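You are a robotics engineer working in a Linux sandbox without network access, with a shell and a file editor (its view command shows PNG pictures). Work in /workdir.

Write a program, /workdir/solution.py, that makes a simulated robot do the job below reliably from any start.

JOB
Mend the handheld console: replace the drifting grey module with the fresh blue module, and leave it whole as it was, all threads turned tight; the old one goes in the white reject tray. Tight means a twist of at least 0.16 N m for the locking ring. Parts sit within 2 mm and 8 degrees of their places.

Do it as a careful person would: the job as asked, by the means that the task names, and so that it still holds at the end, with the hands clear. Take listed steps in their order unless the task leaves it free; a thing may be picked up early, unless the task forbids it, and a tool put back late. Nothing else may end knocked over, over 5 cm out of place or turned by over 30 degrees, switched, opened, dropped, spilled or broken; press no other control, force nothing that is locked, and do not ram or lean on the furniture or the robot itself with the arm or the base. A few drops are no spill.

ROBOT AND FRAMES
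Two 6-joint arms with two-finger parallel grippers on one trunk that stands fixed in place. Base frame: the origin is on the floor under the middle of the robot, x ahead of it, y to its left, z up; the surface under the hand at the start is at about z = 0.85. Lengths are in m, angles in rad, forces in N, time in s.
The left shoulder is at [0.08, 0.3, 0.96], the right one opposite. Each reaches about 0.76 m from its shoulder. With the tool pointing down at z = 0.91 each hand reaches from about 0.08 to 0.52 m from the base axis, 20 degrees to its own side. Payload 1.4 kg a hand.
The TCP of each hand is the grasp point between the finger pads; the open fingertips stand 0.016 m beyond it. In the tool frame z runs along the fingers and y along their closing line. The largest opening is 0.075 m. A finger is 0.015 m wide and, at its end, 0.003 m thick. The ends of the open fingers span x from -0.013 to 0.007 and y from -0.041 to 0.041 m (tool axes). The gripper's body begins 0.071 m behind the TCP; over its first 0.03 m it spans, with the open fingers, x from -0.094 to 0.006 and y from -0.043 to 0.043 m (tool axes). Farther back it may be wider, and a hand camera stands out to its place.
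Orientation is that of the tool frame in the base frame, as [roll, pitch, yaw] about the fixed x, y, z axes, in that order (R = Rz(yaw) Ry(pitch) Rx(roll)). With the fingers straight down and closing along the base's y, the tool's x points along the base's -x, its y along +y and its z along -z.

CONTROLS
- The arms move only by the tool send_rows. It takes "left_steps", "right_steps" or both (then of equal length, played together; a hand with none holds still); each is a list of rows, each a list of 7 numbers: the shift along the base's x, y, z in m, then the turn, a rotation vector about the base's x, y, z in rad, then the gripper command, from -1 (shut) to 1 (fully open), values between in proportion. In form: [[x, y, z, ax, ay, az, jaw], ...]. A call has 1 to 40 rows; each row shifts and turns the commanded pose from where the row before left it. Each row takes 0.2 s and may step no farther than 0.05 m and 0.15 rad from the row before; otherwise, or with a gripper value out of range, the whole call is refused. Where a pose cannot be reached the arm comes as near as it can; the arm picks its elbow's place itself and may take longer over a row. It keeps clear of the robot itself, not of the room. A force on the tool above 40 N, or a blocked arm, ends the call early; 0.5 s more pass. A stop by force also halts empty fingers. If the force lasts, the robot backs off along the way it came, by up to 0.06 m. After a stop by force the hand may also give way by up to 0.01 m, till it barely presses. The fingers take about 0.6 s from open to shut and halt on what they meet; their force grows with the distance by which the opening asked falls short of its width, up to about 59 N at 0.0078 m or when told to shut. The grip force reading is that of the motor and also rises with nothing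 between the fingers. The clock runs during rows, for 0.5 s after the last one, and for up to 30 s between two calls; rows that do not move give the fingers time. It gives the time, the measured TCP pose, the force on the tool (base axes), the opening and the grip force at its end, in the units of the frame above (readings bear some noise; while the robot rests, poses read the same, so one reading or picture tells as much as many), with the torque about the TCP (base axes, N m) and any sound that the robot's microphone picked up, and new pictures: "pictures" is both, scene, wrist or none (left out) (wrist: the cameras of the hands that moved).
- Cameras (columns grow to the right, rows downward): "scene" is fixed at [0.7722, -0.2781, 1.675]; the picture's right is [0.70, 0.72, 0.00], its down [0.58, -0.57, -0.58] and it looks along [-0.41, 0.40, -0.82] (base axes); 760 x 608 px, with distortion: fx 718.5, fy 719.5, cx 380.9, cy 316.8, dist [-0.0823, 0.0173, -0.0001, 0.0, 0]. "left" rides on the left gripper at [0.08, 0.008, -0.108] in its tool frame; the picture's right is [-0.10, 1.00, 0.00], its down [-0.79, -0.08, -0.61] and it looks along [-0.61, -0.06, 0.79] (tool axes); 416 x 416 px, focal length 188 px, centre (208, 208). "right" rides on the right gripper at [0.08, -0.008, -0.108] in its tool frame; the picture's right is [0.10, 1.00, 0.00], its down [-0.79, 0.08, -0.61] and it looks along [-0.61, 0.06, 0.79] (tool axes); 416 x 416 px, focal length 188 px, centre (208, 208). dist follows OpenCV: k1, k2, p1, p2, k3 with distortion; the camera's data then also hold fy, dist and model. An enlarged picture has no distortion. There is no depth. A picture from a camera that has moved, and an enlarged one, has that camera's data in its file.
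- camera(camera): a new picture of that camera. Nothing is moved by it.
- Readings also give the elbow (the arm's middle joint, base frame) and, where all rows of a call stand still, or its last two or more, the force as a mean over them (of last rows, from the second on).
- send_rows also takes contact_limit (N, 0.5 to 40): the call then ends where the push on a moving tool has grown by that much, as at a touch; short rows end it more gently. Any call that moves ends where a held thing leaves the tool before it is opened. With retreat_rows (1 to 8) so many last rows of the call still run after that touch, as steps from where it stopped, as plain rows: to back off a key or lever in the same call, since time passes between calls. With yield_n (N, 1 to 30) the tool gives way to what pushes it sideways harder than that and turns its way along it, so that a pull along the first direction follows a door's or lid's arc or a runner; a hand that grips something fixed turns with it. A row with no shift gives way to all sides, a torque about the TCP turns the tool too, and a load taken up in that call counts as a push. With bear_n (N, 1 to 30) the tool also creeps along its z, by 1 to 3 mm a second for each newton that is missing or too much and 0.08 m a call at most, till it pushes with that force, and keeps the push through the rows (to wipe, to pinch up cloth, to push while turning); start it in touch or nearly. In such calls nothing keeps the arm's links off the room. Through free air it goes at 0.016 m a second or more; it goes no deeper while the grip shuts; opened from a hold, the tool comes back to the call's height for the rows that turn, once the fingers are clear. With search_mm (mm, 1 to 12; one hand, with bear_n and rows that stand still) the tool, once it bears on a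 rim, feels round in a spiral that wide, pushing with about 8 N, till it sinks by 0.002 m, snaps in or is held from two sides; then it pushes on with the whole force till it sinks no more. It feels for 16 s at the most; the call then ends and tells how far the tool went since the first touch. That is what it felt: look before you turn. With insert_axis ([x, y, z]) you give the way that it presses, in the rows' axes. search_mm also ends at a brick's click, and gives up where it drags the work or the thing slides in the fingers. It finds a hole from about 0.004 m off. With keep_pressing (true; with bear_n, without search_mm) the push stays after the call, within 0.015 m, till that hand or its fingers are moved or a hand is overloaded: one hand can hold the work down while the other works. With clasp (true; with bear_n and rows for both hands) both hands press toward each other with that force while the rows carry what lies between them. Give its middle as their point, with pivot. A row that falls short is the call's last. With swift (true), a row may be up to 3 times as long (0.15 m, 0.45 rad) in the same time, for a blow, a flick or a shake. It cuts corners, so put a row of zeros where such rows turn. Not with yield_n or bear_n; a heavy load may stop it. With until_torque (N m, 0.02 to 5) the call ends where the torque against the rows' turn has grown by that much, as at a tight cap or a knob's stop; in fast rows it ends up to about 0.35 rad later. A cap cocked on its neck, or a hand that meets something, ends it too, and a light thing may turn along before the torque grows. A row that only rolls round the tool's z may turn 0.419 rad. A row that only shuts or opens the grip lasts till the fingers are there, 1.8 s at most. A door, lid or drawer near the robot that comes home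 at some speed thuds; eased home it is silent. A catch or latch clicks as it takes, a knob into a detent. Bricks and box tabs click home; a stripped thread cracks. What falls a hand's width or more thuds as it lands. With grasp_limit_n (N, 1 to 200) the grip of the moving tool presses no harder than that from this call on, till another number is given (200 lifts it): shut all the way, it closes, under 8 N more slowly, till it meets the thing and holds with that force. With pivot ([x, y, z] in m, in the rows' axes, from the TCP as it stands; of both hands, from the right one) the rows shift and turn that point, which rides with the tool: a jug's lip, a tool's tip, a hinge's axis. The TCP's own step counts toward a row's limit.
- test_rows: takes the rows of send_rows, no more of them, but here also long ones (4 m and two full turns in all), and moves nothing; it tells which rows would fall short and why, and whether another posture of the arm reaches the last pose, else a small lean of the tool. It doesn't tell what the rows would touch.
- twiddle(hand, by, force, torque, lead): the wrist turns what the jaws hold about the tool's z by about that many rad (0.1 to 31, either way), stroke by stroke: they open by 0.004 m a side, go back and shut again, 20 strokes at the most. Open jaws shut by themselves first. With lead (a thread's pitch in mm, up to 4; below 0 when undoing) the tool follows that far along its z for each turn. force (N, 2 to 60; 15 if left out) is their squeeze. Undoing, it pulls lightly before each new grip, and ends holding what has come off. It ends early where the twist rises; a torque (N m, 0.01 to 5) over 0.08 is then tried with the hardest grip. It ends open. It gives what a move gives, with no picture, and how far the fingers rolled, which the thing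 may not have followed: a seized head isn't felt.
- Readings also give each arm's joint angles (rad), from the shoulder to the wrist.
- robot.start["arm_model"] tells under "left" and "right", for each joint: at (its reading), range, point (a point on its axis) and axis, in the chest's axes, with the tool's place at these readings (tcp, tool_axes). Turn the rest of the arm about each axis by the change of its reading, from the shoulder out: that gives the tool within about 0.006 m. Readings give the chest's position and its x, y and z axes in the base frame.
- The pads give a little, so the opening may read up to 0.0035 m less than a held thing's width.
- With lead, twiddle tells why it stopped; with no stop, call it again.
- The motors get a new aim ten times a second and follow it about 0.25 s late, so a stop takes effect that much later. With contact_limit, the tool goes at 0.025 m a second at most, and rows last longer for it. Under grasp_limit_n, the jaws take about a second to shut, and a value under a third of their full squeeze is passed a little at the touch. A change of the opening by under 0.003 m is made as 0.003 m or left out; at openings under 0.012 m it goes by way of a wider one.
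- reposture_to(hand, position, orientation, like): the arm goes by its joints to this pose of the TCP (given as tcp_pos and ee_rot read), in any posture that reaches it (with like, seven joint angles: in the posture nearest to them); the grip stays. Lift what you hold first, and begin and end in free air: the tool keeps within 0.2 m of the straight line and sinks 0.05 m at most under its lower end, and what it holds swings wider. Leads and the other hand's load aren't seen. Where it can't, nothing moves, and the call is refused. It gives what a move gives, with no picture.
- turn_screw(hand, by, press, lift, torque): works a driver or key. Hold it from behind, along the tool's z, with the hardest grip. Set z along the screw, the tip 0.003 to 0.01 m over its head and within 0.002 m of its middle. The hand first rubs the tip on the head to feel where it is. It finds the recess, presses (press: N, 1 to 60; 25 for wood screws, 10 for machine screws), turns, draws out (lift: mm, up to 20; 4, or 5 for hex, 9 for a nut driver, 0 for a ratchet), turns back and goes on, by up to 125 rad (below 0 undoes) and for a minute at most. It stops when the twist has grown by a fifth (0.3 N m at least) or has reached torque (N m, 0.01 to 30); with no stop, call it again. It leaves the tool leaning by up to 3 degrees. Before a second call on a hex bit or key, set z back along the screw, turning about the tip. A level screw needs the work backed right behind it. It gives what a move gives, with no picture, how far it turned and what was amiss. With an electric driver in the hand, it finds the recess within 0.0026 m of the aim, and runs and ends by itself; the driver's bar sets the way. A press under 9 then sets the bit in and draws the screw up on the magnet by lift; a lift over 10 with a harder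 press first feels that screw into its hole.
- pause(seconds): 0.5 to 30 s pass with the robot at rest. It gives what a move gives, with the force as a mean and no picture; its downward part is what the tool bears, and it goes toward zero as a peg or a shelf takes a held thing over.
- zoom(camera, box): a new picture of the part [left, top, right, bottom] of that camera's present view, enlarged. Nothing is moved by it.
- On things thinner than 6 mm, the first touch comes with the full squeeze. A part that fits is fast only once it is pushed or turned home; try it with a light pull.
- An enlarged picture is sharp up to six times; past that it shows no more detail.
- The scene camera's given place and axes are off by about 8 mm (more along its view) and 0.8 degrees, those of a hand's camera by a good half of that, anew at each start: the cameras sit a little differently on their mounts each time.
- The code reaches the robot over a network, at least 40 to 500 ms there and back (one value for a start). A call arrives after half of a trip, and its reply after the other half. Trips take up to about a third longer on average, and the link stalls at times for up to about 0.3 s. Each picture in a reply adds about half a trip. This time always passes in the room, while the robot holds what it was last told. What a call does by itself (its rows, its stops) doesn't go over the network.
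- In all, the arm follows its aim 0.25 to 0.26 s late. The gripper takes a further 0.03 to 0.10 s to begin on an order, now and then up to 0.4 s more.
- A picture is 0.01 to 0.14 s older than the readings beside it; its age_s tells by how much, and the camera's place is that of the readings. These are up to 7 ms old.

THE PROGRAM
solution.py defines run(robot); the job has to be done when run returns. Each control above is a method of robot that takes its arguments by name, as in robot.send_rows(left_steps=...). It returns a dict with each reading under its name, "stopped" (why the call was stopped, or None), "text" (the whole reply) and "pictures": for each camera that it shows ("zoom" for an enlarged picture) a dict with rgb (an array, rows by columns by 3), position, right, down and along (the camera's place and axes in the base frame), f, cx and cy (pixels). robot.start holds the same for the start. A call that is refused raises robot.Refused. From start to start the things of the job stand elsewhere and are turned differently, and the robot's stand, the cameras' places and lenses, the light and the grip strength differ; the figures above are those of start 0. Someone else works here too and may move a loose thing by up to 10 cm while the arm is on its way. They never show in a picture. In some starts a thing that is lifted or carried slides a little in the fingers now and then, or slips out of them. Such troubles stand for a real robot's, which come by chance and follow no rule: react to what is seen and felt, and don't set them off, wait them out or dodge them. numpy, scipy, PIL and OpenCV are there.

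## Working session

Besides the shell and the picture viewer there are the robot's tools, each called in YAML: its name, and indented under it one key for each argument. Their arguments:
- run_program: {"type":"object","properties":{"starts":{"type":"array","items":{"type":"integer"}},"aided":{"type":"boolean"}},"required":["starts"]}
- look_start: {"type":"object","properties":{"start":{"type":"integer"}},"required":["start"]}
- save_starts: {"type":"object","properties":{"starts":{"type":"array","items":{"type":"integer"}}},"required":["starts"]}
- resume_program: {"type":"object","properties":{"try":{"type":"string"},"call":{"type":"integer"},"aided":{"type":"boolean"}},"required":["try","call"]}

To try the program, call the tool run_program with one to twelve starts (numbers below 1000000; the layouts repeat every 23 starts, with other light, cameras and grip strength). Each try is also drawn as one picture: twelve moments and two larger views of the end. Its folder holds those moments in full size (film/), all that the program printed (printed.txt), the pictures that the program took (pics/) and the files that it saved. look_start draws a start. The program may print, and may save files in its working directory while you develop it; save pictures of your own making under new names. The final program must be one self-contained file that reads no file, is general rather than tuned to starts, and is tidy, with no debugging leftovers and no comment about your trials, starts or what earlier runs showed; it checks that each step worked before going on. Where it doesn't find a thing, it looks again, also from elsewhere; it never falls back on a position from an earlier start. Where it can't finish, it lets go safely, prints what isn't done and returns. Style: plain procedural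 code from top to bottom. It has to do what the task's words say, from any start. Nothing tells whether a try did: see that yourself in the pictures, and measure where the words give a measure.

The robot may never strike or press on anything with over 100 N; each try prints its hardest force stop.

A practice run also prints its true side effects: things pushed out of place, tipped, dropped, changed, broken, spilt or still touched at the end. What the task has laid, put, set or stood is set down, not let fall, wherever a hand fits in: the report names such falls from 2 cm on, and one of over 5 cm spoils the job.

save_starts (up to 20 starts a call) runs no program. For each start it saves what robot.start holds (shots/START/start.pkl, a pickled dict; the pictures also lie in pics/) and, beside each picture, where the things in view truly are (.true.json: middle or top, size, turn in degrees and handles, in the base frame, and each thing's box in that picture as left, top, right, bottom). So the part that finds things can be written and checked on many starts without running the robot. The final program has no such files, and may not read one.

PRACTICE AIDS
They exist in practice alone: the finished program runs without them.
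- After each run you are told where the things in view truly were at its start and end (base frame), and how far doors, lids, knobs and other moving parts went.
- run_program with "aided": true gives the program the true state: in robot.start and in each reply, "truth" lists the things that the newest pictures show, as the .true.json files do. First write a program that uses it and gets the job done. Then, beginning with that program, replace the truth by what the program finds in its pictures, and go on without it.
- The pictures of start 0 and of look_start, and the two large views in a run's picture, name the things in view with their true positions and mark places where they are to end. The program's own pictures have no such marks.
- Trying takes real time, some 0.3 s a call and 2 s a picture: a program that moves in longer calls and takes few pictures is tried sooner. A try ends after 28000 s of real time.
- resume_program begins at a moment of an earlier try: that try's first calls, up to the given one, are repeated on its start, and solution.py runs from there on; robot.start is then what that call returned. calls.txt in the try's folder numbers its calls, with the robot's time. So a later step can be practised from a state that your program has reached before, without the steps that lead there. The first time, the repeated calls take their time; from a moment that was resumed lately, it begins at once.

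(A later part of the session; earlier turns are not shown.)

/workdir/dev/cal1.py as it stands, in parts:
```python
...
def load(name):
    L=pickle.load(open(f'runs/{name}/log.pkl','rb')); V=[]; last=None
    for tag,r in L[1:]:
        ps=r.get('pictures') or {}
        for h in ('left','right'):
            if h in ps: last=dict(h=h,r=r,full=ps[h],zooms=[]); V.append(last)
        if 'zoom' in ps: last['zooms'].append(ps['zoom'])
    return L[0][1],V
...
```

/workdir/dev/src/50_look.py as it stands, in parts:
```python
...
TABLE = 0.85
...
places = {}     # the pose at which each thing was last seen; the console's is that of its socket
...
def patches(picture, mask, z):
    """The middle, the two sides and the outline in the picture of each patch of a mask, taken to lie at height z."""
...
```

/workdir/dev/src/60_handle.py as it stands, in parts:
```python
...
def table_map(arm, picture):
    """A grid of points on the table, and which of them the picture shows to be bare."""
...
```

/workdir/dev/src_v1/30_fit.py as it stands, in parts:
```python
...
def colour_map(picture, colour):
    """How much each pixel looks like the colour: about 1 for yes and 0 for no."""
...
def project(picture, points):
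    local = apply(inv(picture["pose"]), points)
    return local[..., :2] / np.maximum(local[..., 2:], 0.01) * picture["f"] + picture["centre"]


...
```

```bash
cd /workdir && cut -c1-230 runs/037_start0/log.txt | head -230
```

```text
[0 0] ==== STEP 0 find the console | 
[1 2] travel l pads [360.1 320.  961.5] w 75.0 F -0.9 err (0.1 0.0 1.5 | 0.1 -0.3 0.1)
[1 2] rest ['left'] None
[2 4] travel r pads [ 360.2 -319.5  961.3] w 75.0 F 1.2 err (0.2 0.5 1.3 | 0.0 0.0 0.2)
[2 4] rest ['right'] None
[3 4] overview
[3 4] grips_in (436.4 113.6 864.0 | 0.0 0.0 5.7)
[4 7] travel l pads [412.5  61.3 984.4] w 75.0 F 0.5 err (0.5 0.2 -0.6 | 0.0 0.1 0.1)
[5 7] wide_view
[5 7] grips_in (433.6 96.8 864.0 | 0.0 0.0 6.9)
[5 7] rest ['right'] None
[6 9] move l pads [421.1  93.9 944.3] w 75.0 F 1.0 err (-0.6 -1.5 0.3 | 0.0 0.0 -0.2)
[7 9]   rec#1 LEFT_GRIP q=0.99 (438.8 103.2 864.4 | -2.3 -1.5 5.0) d(5.2 6.3 0.4 | -2.3 -1.5 7.1)
[8 12] move l pads [418.4 113.1 941.8] w 75.0 F 1.8 err (0.4 0.7 -2.2 | 0.2 0.2 0.4)
[9 12]   rec#2 LEFT_GRIP q=0.93 (426.0 109.1 864.0 | -0.7 0.9 2.7) d(-4.0 -3.9 -0.0 | -0.7 0.9 8.8)
[10 16] move l pads [415.5 113.8 943.2] w 75.0 F -2.3 err (-1.0 1.1 -0.8 | 0.1 0.2 -0.2)
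[11 16]   rec#3 LEFT_GRIP q=0.94 (429.8 111.6 864.7 | -0.0 -0.1 1.3) d(1.3 -1.3 0.7 | -0.0 -0.1 9.3)
[12 19] move l pads [414.9 113.7 943.6] w 75.0 F -2.5 err (-0.8 0.3 -0.3 | 0.0 0.2 -0.3)
[13 19]   rec#4 LEFT_GRIP q=0.98 (427.6 112.7 864.0 | -0.2 -0.1 0.4) d(-0.1 -0.9 -0.0 | -0.2 -0.1 8.7)
[14 23] move l pads [415.7 110.8 943.1] w 75.0 F -1.8 err (0.2 -1.9 -0.9 | 0.3 0.0 0.4)
[15 23]   rec#5 LEFT_GRIP q=0.97 (427.5 112.3 863.6 | 0.2 0.3 0.3) d(-0.0 -0.4 -0.4 | 0.3 0.3 8.8)
[16 26] move l pads [414.7 112.7 945. ] w 75.0 F -2.6 err (-0.9 0.7 1.1 | -0.3 0.1 -0.4)
[17 26]   rec#6 LEFT_GRIP q=0.99 (427.0 111.5 863.6 | -0.1 0.1 0.0) d(-0.6 -0.7 -0.4 | -0.1 0.1 8.8)
[17 26] calibrate left (427.1 112.5 864.0 | 0.0 0.0 0.4) offs [ 0.    -0.001  0.013  0.016 -0.001 -0.082] mount (2.3 1.2 -4.8 | 0.1 0.2 0.0)
[18 30] travel l pads [360.1 319.9 962.2] w 75.0 F 1.2 err (0.1 -0.1 2.2 | 0.2 -0.3 0.2)
[18 30] rest ['left'] None
[19 33] move r pads [415.4 -70.  944.1] w 75.0 F -0.8 err (-0.9 -0.4 0.1 | 0.1 0.2 -0.1)
[20 33]   rec#7 RIGHT_GRIP q=1.00 (423.6 -63.2 866.8 | 0.3 0.2 3.5) d(-4.7 6.3 2.8 | 0.3 0.2 12.2)
[21 36] move r pads [413.7 -64.5 943.1] w 75.0 F 0.5 err (0.7 0.0 -0.9 | 0.0 0.2 0.1)
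[22 36]   rec#8 RIGHT_GRIP q=0.94 (426.1 -59.4 862.0 | 0.3 1.6 3.4) d(1.0 4.4 -2.0 | 0.4 1.6 8.7)
[23 40] move r pads [419.5 -69.4 942.6] w 75.0 F -1.2 err (0.5 -0.5 -1.4 | 0.1 0.0 -0.1)
[24 40]   rec#9 RIGHT_GRIP q=0.88 (431.9 -70.2 863.5 | 0.2 0.4 0.3) d(0.9 -1.4 -0.5 | 0.2 0.4 8.7)
[25 44] move r pads [421.6 -66.4 943.8] w 75.0 F 1.4 err (0.4 1.2 -0.3 | -0.0 -0.1 -0.0)
[26 44]   rec#10 RIGHT_GRIP q=0.94 (433.1 -69.1 864.7 | 0.8 0.0 0.1) d(-0.1 -1.5 0.7 | 0.8 -0.0 8.8)
[27 47] move r pads [421.6 -69.2 944.7] w 75.0 F 1.3 err (0.0 0.7 0.7 | 0.1 -0.2 0.1)
[28 47]   rec#11 RIGHT_GRIP q=1.00 (434.1 -69.9 864.6 | 0.2 -0.0 0.2) d(0.5 -0.0 0.6 | 0.1 -0.1 8.9)
[29 50] move r pads [421.  -72.3 942.9] w 75.0 F 1.0 err (-0.6 -1.6 -1.0 | -0.1 0.4 -0.3)
[30 50]   rec#12 RIGHT_GRIP q=0.88 (432.2 -69.3 864.1 | 0.0 0.3 0.1) d(-1.3 1.4 0.1 | 0.1 0.3 9.2)
[30 50] calibrate right (433.6 -70.3 864.0 | 0.0 0.0 0.3) offs [-0.     0.006  0.006 -0.003  0.025  0.05 ] mount (-6.9 -2.7 2.0 | 0.0 -0.0 0.1)
[30 50] ==== STEP 1 take off the thumb cap | fresh blue module [521, 292, 861] y77.0 t0; console grip cover [420, 111, 874] y-90.0 t0; console thumb cap [432, 111, 887] y-90.0 t0; handheld console [420, 20, 873] y-90.0 t0; worn jo
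[31 53] travel l pads [446.6 248.  983.7] w 75.0 F -1.7 err (0.0 0.9 -1.3 | -0.1 0.1 0.0)
[32 53] wide_view
[33 56] travel r pads [421.9  -5.  924.2] w 0.0 F -1.5 err (1.0 -1.5 1.2 | -0.1 -0.2 -0.1)
[34 56]   fit#13 RIGHT_GRIP q=0.97 (429.0 -69.2 863.9 | 0.4 -0.3 0.5) d(0.7 0.3 -0.1 | 0.4 -0.3 0.1)
[34 56] look_at_console (427.1 112.5 864.0 | 0.0 0.0 0.4) console grip cover [420, 111, 874] y-90.0 t0; console thumb cap [432, 111, 887] y-90.0 t0; handheld console [420, 20, 873] y-90.0 t0
[35 57] move r pads [421.   -4.1 894.8] w 0.0 F -0.3 err (0.1 -0.6 1.8 | 0.1 -0.3 -0.1)
[37 62] hold_console r pads [415.4  -8.4 865.6] w 0.0 F 22.6
[38 64] travel l pads [427.3 111.4 934.1] w 75.0 F -0.7 err (0.2 -1.1 0.3 | -0.2 0.1 -0.1)
[39 64]   fit#14 LEFT_GRIP q=0.99 (427.3 112.7 863.3 | 0.1 0.1 0.4) d(0.2 0.2 -0.7 | 0.1 0.1 0.0)
[39 64] look_at_console (427.3 112.7 863.3 | 0.0 0.0 0.4) console grip cover [420, 111, 874] y-90.0 t0; console thumb cap [432, 111, 887] y-90.0 t0; handheld console [420, 20, 873] y-90.0 t0
[40 66] move l pads [427.  113.1 891.9] w 39.1 F 0.2 err (-0.2 0.5 -1.2 | 0.0 0.3 -0.0)
[41 69] take_hold l pads [427.7 113.6 890.9] w 18.9 F 0.3
[42 71]    >> None heard: pop
[42 71] pull True l pads [426.1 114.  915.9] w 18.9 F -1.7
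[43 74] move l pads [507.3 237.9 879.6] w 18.9 F -0.2 err (0.9 0.8 2.1 | 0.2 -0.0 0.2)
[43 74] carry ['left'] None
[44 74]   fit#15 shape2 q=1.00 (506.2 237.7 867.8 | 0.1 -2.0 0.6) d(-1.1 -0.2 3.7 | -0.1 -2.0 0.0)
[44 74] see_in_hand True l pads [507.3 237.9 879.6] w 18.9 F -0.2 part (506.2 237.7 867.8 | 0.1 -2.0 0.6) hold (1.5 0.1 11.7 | 0.1 -12.0 -0.0) | console thumb cap [512, 235, 877] y-90.0 t0
[47 79] let_go ['left'] None
[47 79] set_down (506.4 237.0 850.0 | 0.0 0.0 0.4)
[47 79] ==== STEP 2 take off the grip cover | fresh blue module [521, 292, 861] y77.0 t0(old); console grip cover [420, 111, 874] y-90.0 t0(old); console thumb cap [512, 235, 877] y-90.0 t0(old); handheld console [420, 20, 873] y-
[48 81] travel l pads [446.3 247.8 984.3] w 75.0 F 0.3 err (-0.4 0.5 -0.7 | -0.0 -0.1 0.3)
[49 81] wide_view
[49 81] hold_console r pads [415.4  -8.4 865.6] w 0.0 F 22.6
[50 84] travel l pads [416.2 112.5 918.9] w 75.0 F -0.3 err (0.8 -0.1 1.6 | -0.1 -0.3 -0.2)
[51 84]   fit#16 shape6 q=0.99 (427.6 113.3 862.9 | 0.2 0.1 0.3) d(0.2 0.6 -0.4 | 0.2 0.1 -0.1)
[51 84] look_at_console (427.6 113.3 862.9 | 0.0 0.0 0.3) console grip cover [420, 111, 874] y-90.0 t0; console thumb cap [512, 234, 859] y-90.0 t0; handheld console [420, 20, 873] y-90.0 t0
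[52 86] move l pads [415.1 113.  875.2] w 75.0 F 0.3 err (-0.4 -0.3 -1.7 | 0.1 0.3 0.1)
[53 88] take_hold l pads [415.2 113.  875.3] w 53.0 F 0.0
[54 90]    >> None heard: pop
[54 90] pull True l pads [414.  114.1 899.5] w 53.0 F -2.0
[55 94] move l pads [452.7 371.5 877. ] w 53.0 F -0.2 err (-0.8 -1.4 1.0 | -0.0 0.0 -0.1)
[55 94] carry ['left'] None
[56 94]   fit#17 gripcover q=0.99 (464.8 371.1 864.9 | -0.1 -0.0 0.3) d(0.0 -0.4 1.9 | -0.1 -0.1 0.1)
[56 94] see_in_hand True l pads [452.7 371.5 877. ] w 53.0 F -0.2 part (464.8 371.1 864.9 | -0.1 -0.0 0.3) hold (-12.0 0.4 12.1 | 0.1 -13.9 -0.1) | console grip cover [458, 369, 876] y-90.0 t1
[59 99] let_go ['left'] None
[59 99] set_down (465.6 372.9 850.0 | 0.0 0.0 0.4)
[59 99] ==== STEP 3 take off the locking ring | fresh blue module [521, 292, 861] y77.0 t0(old); console grip cover [458, 369, 876] y-90.0 t1(old); console thumb cap [512, 234, 859] y-90.0 t0(old); handheld console [420, 20, 873] 
[60 102] travel l pads [446.9 248.  985.5] w 74.1 F -3.0 err (-0.3 0.2 0.5 | -0.1 -0.2 -0.0)
[61 102] wide_view
[61 102] hold_console r pads [415.4  -8.4 865.6] w 0.0 F 22.6
[62 104] travel l pads [427.8 113.  916.3] w 74.1 F -0.1 err (0.3 -0.3 0.9 | -0.1 -0.0 0.1)
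[63 104]   fit#18 shape9 q=0.90 (427.3 112.6 864.1 | 0.2 0.0 0.3) d(-0.3 -0.7 1.2 | 0.2 0.1 -0.0)
[63 104] look_at_console (427.3 112.6 864.1 | 0.0 0.0 0.3) console grip cover [459, 370, 860] y-90.0 t0; console thumb cap [512, 234, 859] y-90.0 t0; handheld console [420, 20, 873] y-90.0 t0
[64 107] move l pads [427.1 113.3 876.4] w 65.1 F 0.0 err (-0.2 0.7 -0.1 | 0.1 0.2 0.1)
[65 108] take_hold l pads [427.5 113.  876.3] w 44.3 F -0.5
[67 112] swing -55 twist 0.02 F -0.1
[68 114] new_grip l pads [427.  111.2 876.2] w 44.0 F 0.0
[69 120] swing 35 twist -0.11 F -0.9
[71 125] swing -55 twist 0.07 F 0.3
[72 126] new_grip l pads [427.5 111.3 877.1] w 44.3 F 1.8
[73 130] swing 35 twist -0.10 F -0.1
[75 135] swing -55 twist 0.08 F -0.3
[76 136] new_grip l pads [426.1 112.  876.2] w 44.3 F 1.5
[77 140] swing 35 twist -0.07 F 1.4
[79 144] swing -55 twist 0.05 F -1.6
[80 146] new_grip l pads [426.9 112.2 876. ] w 44.3 F -0.1
[81 149] swing 35 twist -0.04 F 0.0
[83 153] pull False l pads [427.4 112.8 876.7] w 44.3 F 3.7
[85 157] swing -55 twist 0.04 F -1.0
[86 159] new_grip l pads [427.1 111.7 876.3] w 44.3 F 0.9
[87 162] swing 35 twist -0.06 F -0.7
[88 164] pull True l pads [426.  114.  888.9] w 44.3 F -0.7
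[88 164] unscrew ['left'] True
[90 168] move r pads [418.8  -3.9 891.4] w 0.0 F -1.9 err (-0.3 0.0 -1.4 | 0.0 0.3 -0.2)
[91 172] travel r pads [ 359.4 -318.6  960.5] w 0.0 F 0.9 err (-0.6 1.4 0.5 | -0.1 -0.0 0.2)
[91 172] rest ['right'] None
[92 175] move l pads [514.  141.5 876.1] w 44.3 F -0.9 err (-1.4 -0.3 1.6 | 0.0 -0.1 -0.0)
[92 175] carry ['left'] None
[93 175]   fit#19 lockingring q=0.68 (513.1 141.5 865.4 | 1.0 -0.4 0.2) d(-1.0 0.0 1.9 | 1.0 -0.3 -0.1)
[93 175] see_in_hand True l pads [514.  141.5 876.1] w 44.3 F -0.9 part (513.1 141.5 865.4 | 1.0 -0.4 0.2) hold (1.0 0.2 10.6 | -1.0 -13.7 0.3) | locking ring [518, 139, 873] y-33.0 t0
[96 180] let_go ['left'] None
[96 180] set_down (515.4 141.8 850.0 | 0.0 0.0 0.3)
[96 180] ==== STEP 4 take off the grey module | fresh blue module [521, 292, 861] y77.0 t0(old); console grip cover [459, 370, 860] y-90.0 t0(old); console thumb cap [512, 234, 859] y-90.0 t0(old); handheld console [420, 20, 873] 
[97 183] travel l pads [358.  318.8 957.9] w 65.1 F 2.3 err (-2.0 -1.2 -2.1 | -0.0 0.2 0.2)
[97 183] rest ['left'] None
[98 187] travel r pads [309.6  -2.5 983.1] w 75.0 F -1.1 err (0.1 -0.8 -1.9 | -0.1 -0.0 -0.1)
[99 187] wide_view
[100 189] travel r pads [419.6  -4.  922.6] w 0.0 F 0.6 err (-1.2 -0.6 -0.5 | -0.1 0.1 0.0)
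[101 189]   fit#20 RIGHT_GRIP q=0.97 (429.7 -69.6 863.7 | 0.4 -0.2 0.2) d(1.5 -0.2 -0.4 | 0.5 -0.2 -0.1)
[101 189] look_at_console (427.3 112.6 864.1 | 0.0 0.0 0.3) console grip cover [459, 370, 860] y-90.0 t0; console thumb cap [512, 234, 859] y-90.0 t0; handheld console [420, 20, 873] y-90.0 t0
[102 191] move r pads [421.   -3.1 893.1] w 0.0 F -1.0 err (0.1 0.4 -0.0 | -0.0 -0.1 0.0)
[104 195] hold_console r pads [414.9  -7.5 866.1] w 0.0 F 22.3
[105 198] travel l pads [426.  115.  917.5] w 75.0 F -1.1 err (-1.3 2.5 -1.6 | -0.2 0.1 -0.1)
[106 198]   fit#21 shape15 q=0.97 (427.6 112.7 863.5 | 0.0 0.1 0.3) d(0.3 0.1 -0.6 | 0.0 0.1 0.1)
[106 198] look_at_console (427.6 112.7 863.5 | 0.0 0.0 0.3) console grip cover [459, 370, 860] y-90.0 t0; console thumb cap [512, 234, 859] y-90.0 t0; handheld console [420, 20, 873] y-90.0 t0
[107 201] move l pads [428.6 114.3 877. ] w 40.0 F -1.1 err (1.0 1.6 -1.5 | -0.1 0.3 0.3)
[108 202] take_hold l pads [428.3 111.5 877.2] w 17.7 F -0.7
[109 204]    >> None heard: pop
[109 204] pull True l pads [426.1 112.  900.7] w 17.7 F -1.6
[111 208] move r pads [418.1  -3.  891.9] w 0.0 F 1.2 err (-0.0 0.2 -0.7 | 0.2 -0.1 -0.1)
[112 212] travel r pads [ 359.4 -319.5  960.7] w 0.0 F -0.8 err (-0.6 0.5 0.7 | -0.1 -0.0 0.1)
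[112 212] rest ['right'] None
[113 215] move l pads [325.9  18.  878.9] w 17.7 F -1.0 err (2.2 -2.1 1.9 | -0.2 -0.0 -0.1)
[113 215] carry ['left'] None
[114 215]   fit#22 greymodule q=0.77 (324.1 18.9 866.0 | 0.2 -0.9 -0.3) d(-1.9 0.9 2.2 | 0.4 -0.9 -0.4)
[114 215] see_in_hand True l pads [325.9  18.  878.9] w 17.7 F -1.0 part (324.1 18.9 866.0 | 0.2 -0.9 -0.3) hold (2.1 -0.8 12.8 | -0.4 -13.1 0.5) | fresh blue module [521, 292, 861] y77.0 t0; worn joystick module [723, 272, 863] y
[117 220] let_go ['left'] None
[117 220] set_down (323.7 20.1 850.0 | 0.0 0.0 0.3)
[117 220] ==== STEP 5 put the grey module in the reject tray | fresh blue module [521, 292, 861] y77.0 t0(old); console grip cover [459, 370, 860] y-90.0 t0(old); console thumb cap [512, 234, 859] y-90.0 t0(old); handheld console 
[118 224] travel l pads [357.8 319.6 960.5] w 39.7 F -2.0 err (-2.2 -0.3 0.5 | -0.0 -0.1 -0.1)
[118 224] rest ['left'] None
[119 226] travel r pads [ 400.8 -187.6  984.1] w 75.0 F -0.7 err (-0.1 -0.4 -0.9 | 0.1 0.1 0.0)
[120 226] wide_view
[120 226] tray_in None white reject tray [410, -185, 853] y-90.0 t0
[121 228] travel r pads [ 343.9 -188.1  988. ] w 75.0 F 1.9 err (2.2 0.9 2.9 | 0.2 -0.2 -0.2)
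[122 228] wide_view
[122 228] tray_in [ 0.4058 -0.183   0.855 ] white reject tray [410, -185, 853] y-90.0 t0
[122 228] find_tray [] None
[123 231] travel r pads [323.3  20.5 906.4] w 75.0 F -0.6 err (0.9 0.5 0.0 | 0.1 0.2 0.2)
[124 231]   rec#23 greymodule q=0.87 (323.4 30.5 852.1 | 0.7 -0.1 0.4) d(0.9 10.5 0.7 | 0.7 -0.1 0.4)
[124 231] locate grey module True (323.4 30.5 852.1 | 0.0 0.0 0.4) | fresh blue module [521, 292, 861] y77.0 t0; worn joystick module [723, 272, 863] y-90.0 t0(old); new joystick module [696, 122, 863] y-90.0 t0(old); drifting gre
[125 234] move r pads [321.5  29.  866.3] w 40.0 F 1.0 err (-1.8 -1.4 -0.8 | -0.3 0.2 -0.2)
[126 235] take_hold r pads [321.9  29.4 866.4] w 17.7 F 0.9
[127 236] move r pads [321.2  29.  879.9] w 17.7 F 0.0 err (-0.7 -0.4 -1.5 | -0.1 -0.0 -0.0)
[128 236]   fit#24 greymodule q=0.34 (321.9 29.2 865.8 | 0.6 0.0 0.2) d(0.8 0.2 0.9 | 0.9 -0.1 -0.0)
[128 236]   rec#25 greymodule q=0.71 (322.1 31.2 865.7 | 0.6 -0.4 0.9) d(-3.3 2.2 -0.1 | 0.6 23.5 0.7)
[128 236] see_in_hand True r pads [321.2  29.  879.9] w 17.7 F 0.0 part (322.1 31.2 865.7 | 0.6 -0.4 0.9) hold (-0.8 -2.0 14.2 | -0.8 -13.5 -0.5) | fresh blue module [521, 292, 861] y77.0 t0; worn joystick module [723, 272, 863] y
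[128 236] fetch ['right', 'grey module'] None
[129 241] move r pads [ 402.4 -184.5  881.5] w 17.7 F 0.2 err (-2.6 0.5 1.3 | 0.1 -0.0 0.2)
[129 241] carry ['right'] None
[130 241]   fit#26 greymodule q=0.89 (402.9 -182.6 867.6 | -0.6 0.0 0.2) d(-0.3 -0.1 0.3 | -0.7 0.0 -0.9)
[130 241] see_in_hand True r pads [ 402.4 -184.5  881.5] w 17.7 F 0.2 part (402.9 -182.6 867.6 | -0.6 0.0 0.2) hold (-0.6 -2.1 13.9 | -0.1 -13.6 0.3) | fresh blue module [521, 292, 861] y77.0 t0; worn joystick module [723, 272, 86
[133 246] let_go ['right'] None
[133 246] set_down (405.8 -183.0 854.0 | 0.0 0.0 0.9)
[134 248] travel r pads [ 377.1 -193.1  983.7] w 74.7 F -3.7 err (-0.4 0.1 -1.3 | 0.0 -0.0 -0.2)
[135 248] wide_view
[135 248] tray_in None white reject tray [410, -185, 853] y-90.0 t0
[136 250] travel r pads [ 320.2 -193.4  985.3] w 74.7 F -0.3 err (1.9 1.6 0.3 | 0.3 -0.1 -0.1)
[137 250] wide_view
[137 250] tray_in None white reject tray [410, -185, 853] y-90.0 t0
[138 252] travel r pads [ 435.5 -189.8  983.8] w 74.7 F -2.1 err (-1.5 1.9 -1.2 | 0.0 0.1 0.4)
[139 252] wide_view
[139 252] tray_in [ 0.4069 -0.1858  0.855 ] white reject tray [410, -185, 853] y-90.0 t0
[139 252] find_tray [] None
[140 252]   rec#27 greymodule q=0.93 (406.9 -183.5 853.6 | 0.3 0.1 1.4) d(2.2 -0.6 -0.4 | 0.3 0.1 0.3)
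[140 252] locate grey module True (406.9 -183.5 853.6 | 0.0 0.0 1.4) | fresh blue module [521, 292, 861] y77.0 t0; worn joystick module [723, 272, 863] y-90.0 t0(old); new joystick module [696, 122, 863] y-90.0 t0(old); drifting g
[140 252] ==== STEP 6 put on the blue module | fresh blue module [521, 292, 861] y77.0 t0; console grip cover [459, 370, 860] y-90.0 t0; console thumb cap [512, 234, 859] y-90.0 t0; handheld console [420, 20, 873] y-90.0 t0; worn 
[141 252] overview
[141 252] hints blue module [[0.519, 0.301, 0.856]]
[142 255] travel l pads [488.6 303.1 986.1] w 74.7 F -1.4 err (-0.5 1.8 1.1 | 0.0 -0.0 -0.2)
[143 255] wide_view
[143 255] hints blue module [[0.512, 0.295, 0.856]]
[144 255]   rec#28 bluemodule q=0.95 (515.3 294.3 851.4 | -0.4 -0.2 167.5) d(3.0 -0.3 1.4 | 0.2 -0.7 167.5)
[144 255] locate blue module True (515.3 294.3 851.4 | 0.0 0.0 167.5) | fresh blue module [521, 292, 861] y77.0 t0; worn joystick module [723, 272, 863] y-90.0 t0; new joystick module [696, 122, 863] y-90.0 t0(old); drifting grey 
[144 255] search ['blue module'] None
[145 257] travel l pads [448.  245.8 984.6] w 74.7 F -1.3 err (0.9 -1.4 -0.4 | -0.1 0.1 -0.0)
[146 257] wide_view
[147 261] travel l pads [516.7 292.9 907.4] w 74.7 F 1.0 err (1.4 -1.4 1.0 | -0.1 -0.0 -0.2)
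[148 261]   rec#29 bluemodule q=0.87 (515.3 292.9 851.7 | 0.2 -0.1 167.5) d(0.0 -1.4 0.2 | -0.1 0.1 -0.1)
[148 261] locate blue module True (515.3 292.9 851.7 | 0.0 0.0 167.5) | fresh blue module [521, 292, 861] y77.0 t0; worn joystick module [723, 233, 863] y-50.0 t0; new joystick module [696, 160, 863] y-90.0 t0; drifting grey modul
[149 264] move l pads [514.3 293.1 864.8] w 39.7 F 1.4 err (-0.9 0.1 -1.8 | -0.0 0.5 0.1)
[150 265] take_hold l pads [514.2 293.  864.7] w 14.6 F -0.4
[151 266] move l pads [513.4 293.2 875.8] w 14.6 F 0.0 err (-0.8 0.2 -4.0 | 0.1 0.1 0.1)
[152 266]   fit#30 bluemodule q=0.89 (514.4 292.8 862.2 | -0.1 0.3 167.3) d(1.2 -0.4 1.5 | -0.0 -1.0 -0.3)
[152 266] see_in_hand True l pads [513.4 293.2 875.8] w 14.6 F 0.0 part (514.4 292.8 862.2 | -0.1 0.3 167.3) hold (1.0 -0.1 13.5 | 1.1 -25.8 -90.1) | fresh blue module [521, 292, 872] y77.0 t0; worn joystick module [723, 233, 863]
[153 272] move l pads [587.1 262.  872.6] w 14.6 F 0.8 err (-0.6 -0.0 -2.9 | -0.1 0.6 0.1)
[153 272] carry ['left'] None
[154 272]   fit#31 bluemodule q=0.88 (586.1 261.3 858.9 | 0.1 0.5 30.3) d(0.1 -0.2 -0.2 | -0.2 -0.1 -0.1)
[154 272] see_in_hand True l pads [587.1 262.  872.6] w 14.6 F 0.8 part (586.1 261.3 858.9 | 0.1 0.5 30.3) hold (1.1 0.1 13.7 | 1.0 -25.6 -90.0) | fresh blue module [592, 257, 868] y-60.0 t1; worn joystick module [723, 233, 863] y
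[157 277] let_go ['left'] None
[157 277] set_down (586.7 261.6 850.0 | 0.0 0.0 30.3)
[157 277] move_over ['blue module', 'left'] None
[158 282] travel l pads [582.3 261.4 894.9] w 74.7 F 1.1 err (-4.1 0.5 -11.1 | 0.1 2.0 -0.1)
[159 282]   rec#32 bluemodule q=0.34 (567.0 255.2 851.3 | 0.6 -0.1 29.9) d(-19.7 -5.7 0.2 | 0.6 0.2 -0.5)
[159 282] locate blue module False (586.7 260.9 851.1 | 0.0 0.0 30.4) | fresh blue module [593, 257, 861] y-60.0 t0; worn joystick module [723, 233, 863] y-50.0 t0; new joystick module [696, 122, 863] y-90.0 t0; drifting grey modu
[159 282] !! TROUBLE in fetch : the blue module was not where it had been | fresh blue module [593, 257, 861] y-60.0 t0; console grip cover [459, 370, 860] y-90.0 t0; console thumb cap [512, 234, 859] y-90.0 t0; handheld console [
[161 284] let_go ['left'] None
[161 284] recover ['left'] None
[162 285] let_go ['right'] None
[162 285] recover ['right'] None
[163 285] overview
[163 285] hints blue module [[0.59, 0.267, 0.856]]
[164 288] travel l pads [563.2 268.2 989.4] w 74.7 F 2.8 err (2.8 -1.0 4.3 | -0.2 -0.9 0.5)
[165 288] wide_view
[165 288] hints blue module [[0.582, 0.262, 0.856]]
[166 288]   rec#33 bluemodule q=0.88 (588.8 262.1 851.9 | 0.6 -0.3 30.7) d(7.0 -0.3 1.9 | 0.6 -0.2 30.7)
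[166 288] locate blue module True (588.8 262.1 851.9 | 0.0 0.0 30.7) | fresh blue module [593, 257, 861] y-60.0 t0; worn joystick module [723, 233, 863] y-50.0 t0; new joystick module [696, 160, 863] y-90.0 t0; drifting grey modul
[166 288] search ['blue module'] None
[167 291] travel l pads [589.7 262.1 906.4] w 74.7 F -1.0 err (0.9 0.1 -0.5 | -0.3 -0.0 -0.2)
[168 291]   rec#34 bluemodule q=0.92 (590.1 259.1 852.7 | 0.5 -0.3 30.3) d(1.3 -3.0 0.7 | 0.6 0.0 -0.5)
[168 291] locate blue module True (590.1 259.1 852.7 | 0.0 0.0 30.3) | fresh blue module [593, 257, 861] y-60.0 t0; worn joystick module [723, 233, 863] y-50.0 t0; new joystick module [696, 122, 863] y-90.0 t0; drifting grey modul
[169 293] move l pads [591.  260.  873.5] w 39.7 F -0.6 err (0.8 0.9 5.8 | -0.1 -0.4 -0.0)
[170 294] !! TROUBLE in take_hold : the fingers did not shut on the blue module | fresh blue module [593, 257, 861] y-60.0 t0(old); console grip cover [459, 370, 860] y-90.0 t0(old); console thumb cap [512, 234, 859] y-90.0 t0(old
[172 297] let_go ['left'] None
[172 297] recover ['left'] None
[173 298] let_go ['right'] None
[173 298] recover ['right'] None
[174 301]    >> stopped in row 10 (left hand): the arm was blocked (hand on something outside); the commanded pose is now the measured one stops so far: 1 | stopped in row 10 (left hand): the arm was blocked (hand on something out
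[174 301] !! TROUBLE in travel : stopped in row 10 (left hand): the arm was blocked (hand on something outside); the commanded pose is now the measured one | fresh blue module [593, 257, 861] y-60.0 t0(old); console grip cover [45
```

View /workdir/runs/037_start0/film.png

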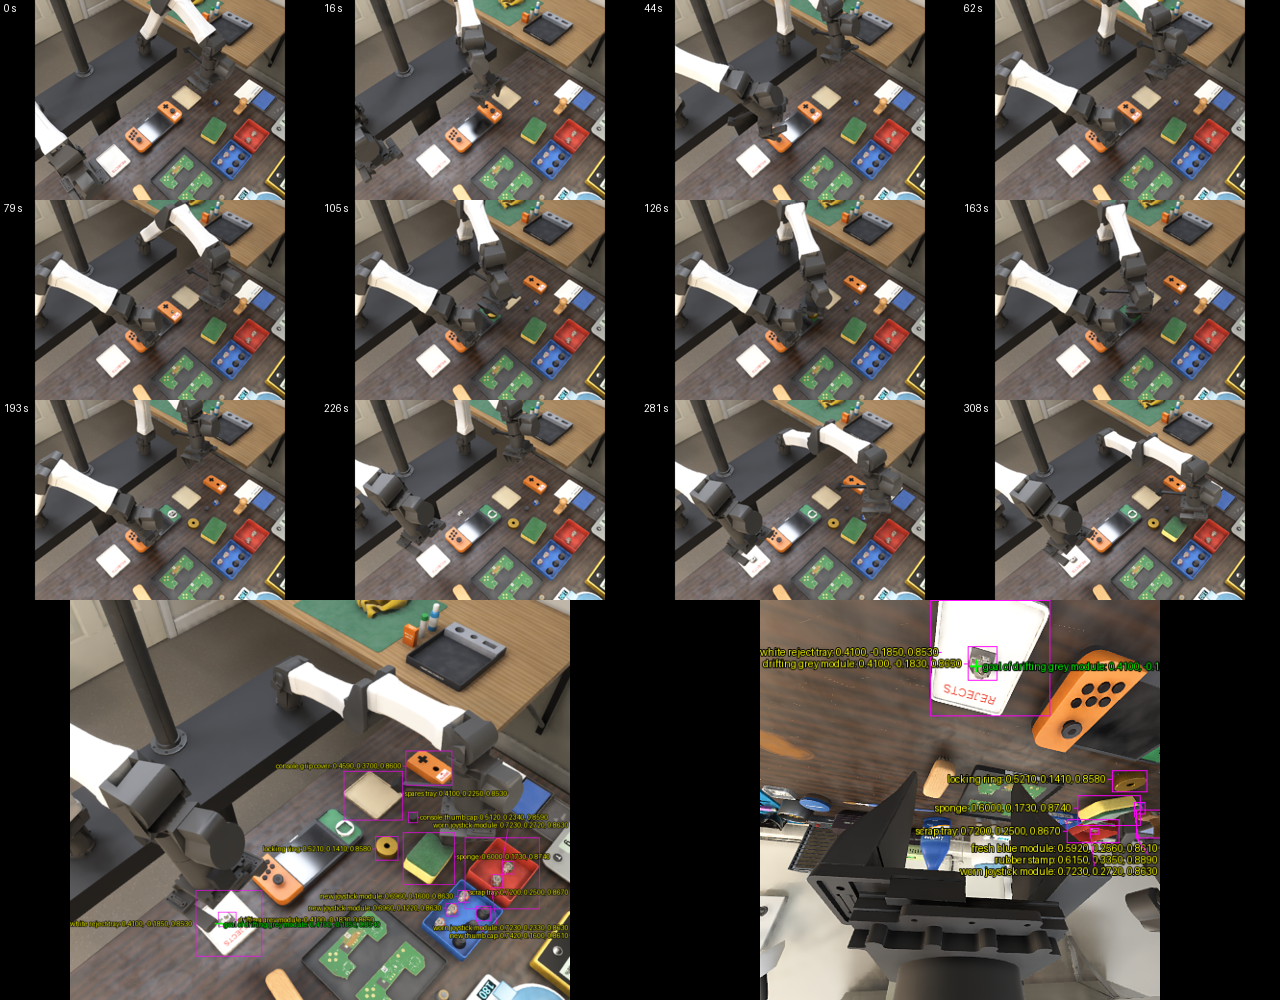

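```bash
cd /workdir && grep -E "^\[(114|124|128|130|140) " runs/037_start0/log.txt | grep -o "drifting grey module [^;]*" ; python3 - <<'EOF'
import pickle,cv2,numpy as np,glob
fs=[f'/workdir/runs/037_start0/wide/{n:03d}.jpg' for n in (120,122,135,137,139,32,99,146)]
ims=[cv2.imread(f) for f in fs]
cv2.imwrite('/tmp/p.png',np.vstack([np.hstack(ims[:4]),np.hstack(ims[4:])]))
d=pickle.load(open('/workdir/runs/037_start0/cp_6.pkl','rb'))
print(d['arms']['left']['range'])
EOF
```

```text
drifting grey module [330, 17, 875] y-91.0 t1
drifting grey module [329, 26, 861] y-90.0 t0
drifting grey module [328, 27, 874] y-90.0 t0
drifting grey module [409, -183, 879] y-90.0 t0
drifting grey module [410, -183, 865] y-89.0 t0
drifting grey module [410, -183, 865] y-89.0 t0
[[-2.58309 -1.53589  0.03491 -1.53589  0.03491 -2.05949]
 [ 3.01942  2.05949  3.05433  1.53589  3.10669  2.05949]]
```

View /tmp/p.png

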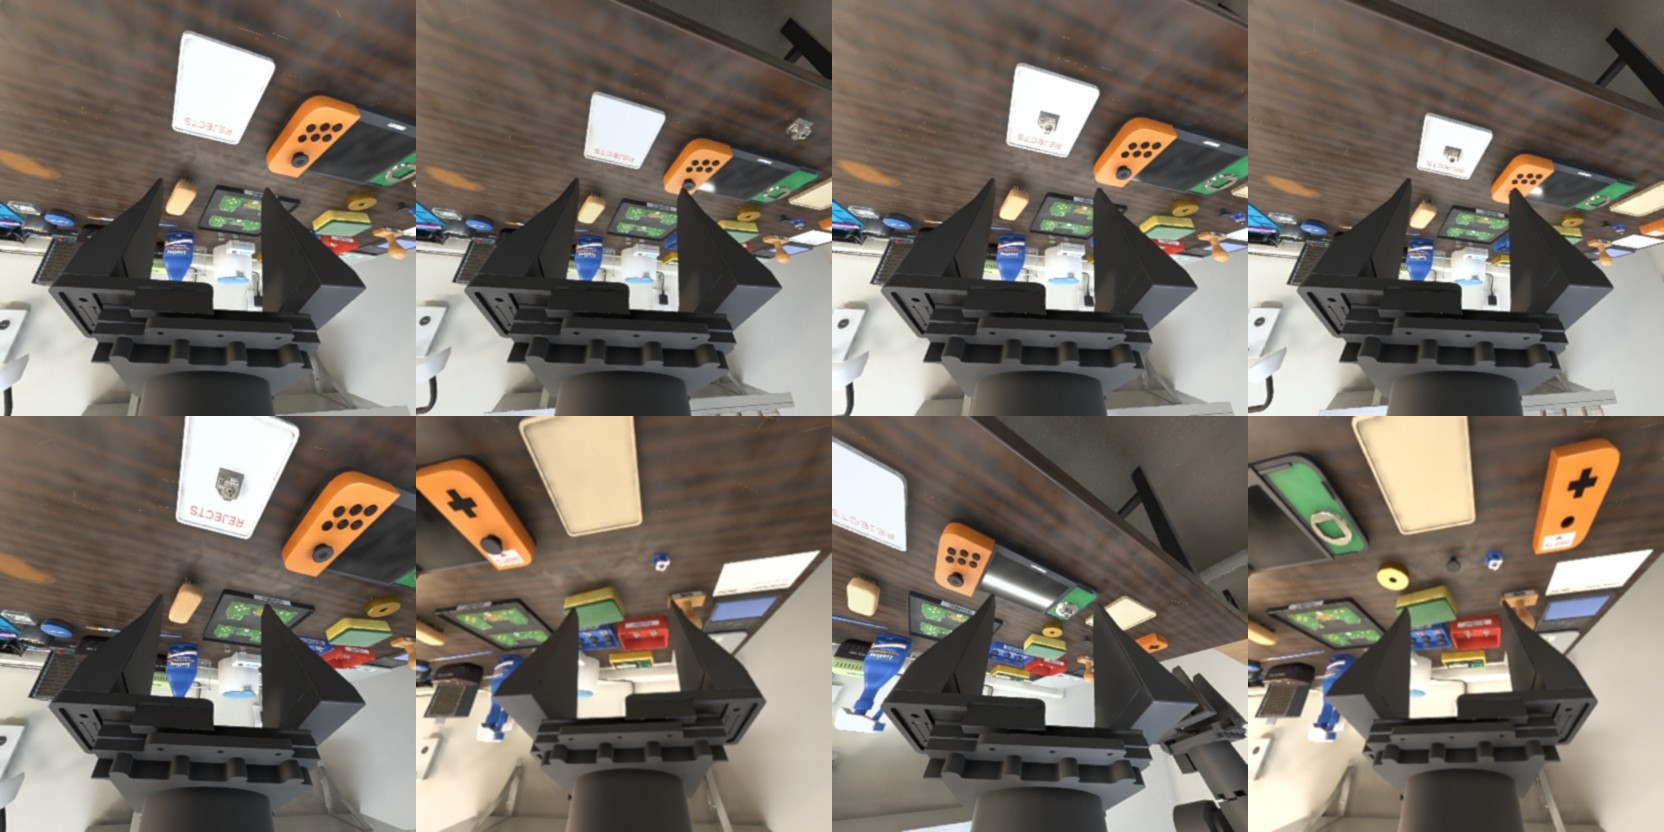

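```bash
cd /workdir && cat > dev/w.py <<'EOF'
import pickle,cv2,numpy as np,glob,sys,os
src=''.join(open(f).read() for f in sorted(glob.glob('/workdir/dev/src/*.py')))
exec(src)
np.set_printoptions(precision=3,suppress=True,linewidth=200)
def wide(run,n):
    d=pickle.load(open(f'/workdir/runs/{run}/wide/{n:03d}.pkl','rb')) if isinstance(n,int) else pickle.load(open(n,'rb'))
    d['pic']['smooth']=d['pic']['smooth'].astype(np.float32)
    places.clear(); places.update(d['places'])
    return d['arm'],d['pic'],d['truth']
EOF
cat > /tmp/t.py <<'EOF'
exec(open('/workdir/dev/w.py').read())
for n in (120,122,135,137,139):
    arm,p,t=wide('037_start0',n)
    red, green, blue = np.moveaxis(p["smooth"], 2, 0)
    for spot,sides,outline in patches(p, colour_map(p,'white')>0.75, TABLE+0.005):
        if sides[0]>0.05 and sides[1]<0.2:
            inside = cv2.erode(cv2.fillConvexPoly(np.zeros(red.shape, np.uint8), outline, 1), np.ones((5, 5))) > 0
            r=red[inside]/(green[inside]+1)
            if inside.sum(): print(n,spot,sides,inside.sum(),np.percentile(r,[50,98,99.5]), np.median(blue[inside]/(red[inside]+1)))
ims=[]
for n in (32,49,61,99,146):
    arm,p,t=wide('037_start0',n)
    pts,bare=table_map(arm,p)
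    px=project(p,pts).astype(np.float32)-0.5
    top=cv2.remap(p['smooth'],px,None,cv2.INTER_LINEAR)[:,:,::-1].copy()
    t2=top.copy(); t2[bare,1]+=60
    ims.append(np.hstack([top,t2])[::-1,::-1])
cv2.imwrite('/tmp/p.png',np.clip(np.vstack(ims),0,255).astype(np.uint8))
EOF
python3 /tmp/t.py
```

```text
120 [ 0.921 -0.166  0.855] [0.081 0.17 ] 179 [0.981 1.237 1.252] 1.1558902
120 [0.648 0.243 0.855] [0.1   0.137] 404 [0.823 1.264 1.549] 1.0434077
120 [ 0.771 -0.547  0.855] [0.057 0.06 ] 122 [0.984 1.005 1.006] 0.99666
120 [ 0.407 -0.185  0.855] [0.092 0.104] 7557 [0.986 1.048 1.09 ] 1.0064166
122 [ 0.932 -0.166  0.855] [0.077 0.183] 142 [0.983 1.238 1.249] 1.1264687
122 [0.633 0.262 0.855] [0.053 0.152] 89 [0.829 1.402 1.608] 1.0400681
122 [ 0.769 -0.544  0.855] [0.058 0.062] 92 [0.979 0.991 0.991] 1.0110159
122 [0.434 0.214 0.855] [0.06  0.112] 504 [1.045 1.064 1.068] 0.8126968
122 [ 0.406 -0.183  0.855] [0.092 0.106] 3935 [0.969 1.068 1.108] 1.0545074
135 [ 0.927 -0.168  0.855] [0.078 0.175] 150 [0.966 1.189 1.2  ] 1.2128567
135 [0.651 0.241 0.855] [0.101 0.137] 326 [0.827 1.163 1.433] 1.045346
135 [ 0.906 -0.589  0.855] [0.052 0.061] 11 [0.979 1.013 1.015] 1.0217243
135 [0.599 0.398 0.855] [0.058 0.122] 163 [0.996 1.106 1.145] 0.9946131
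135 [ 0.689 -0.051  0.855] [0.053 0.117] 165 [0.803 0.964 0.974] 0.9766877
135 [ 0.77  -0.547  0.855] [0.057 0.065] 113 [0.98  0.987 0.988] 1.0097088
135 [ 0.406 -0.185  0.855] [0.092 0.105] 5645 [0.995 1.056 1.091] 0.997066
137 [ 0.937 -0.164  0.855] [0.078 0.197] 137 [0.995 1.255 1.258] 1.10861
137 [ 0.905 -0.576  0.855] [0.053 0.055] 6 [0.955 0.97  0.97 ] 1.0671629
137 [ 0.767 -0.542  0.855] [0.062 0.062] 84 [0.979 0.992 0.994] 1.0072334
137 [0.406 0.225 0.855] [0.094 0.097] 691 [1.039 1.059 1.064] 0.82111436
137 [ 0.405 -0.183  0.855] [0.093 0.106] 3101 [0.99  1.061 1.097] 1.0014764
139 [ 0.914 -0.172  0.855] [0.077 0.161] 190 [0.984 1.265 1.281] 1.1471732
139 [0.647 0.241 0.855] [0.101 0.134] 516 [0.814 1.512 1.848] 1.0479889
139 [ 0.77  -0.55   0.855] [0.057 0.06 ] 144 [0.987 1.001 1.001] 0.986971
139 [ 0.407 -0.186  0.855] [0.091 0.102] 10858 [0.984 1.093 1.165] 1.0088923
```

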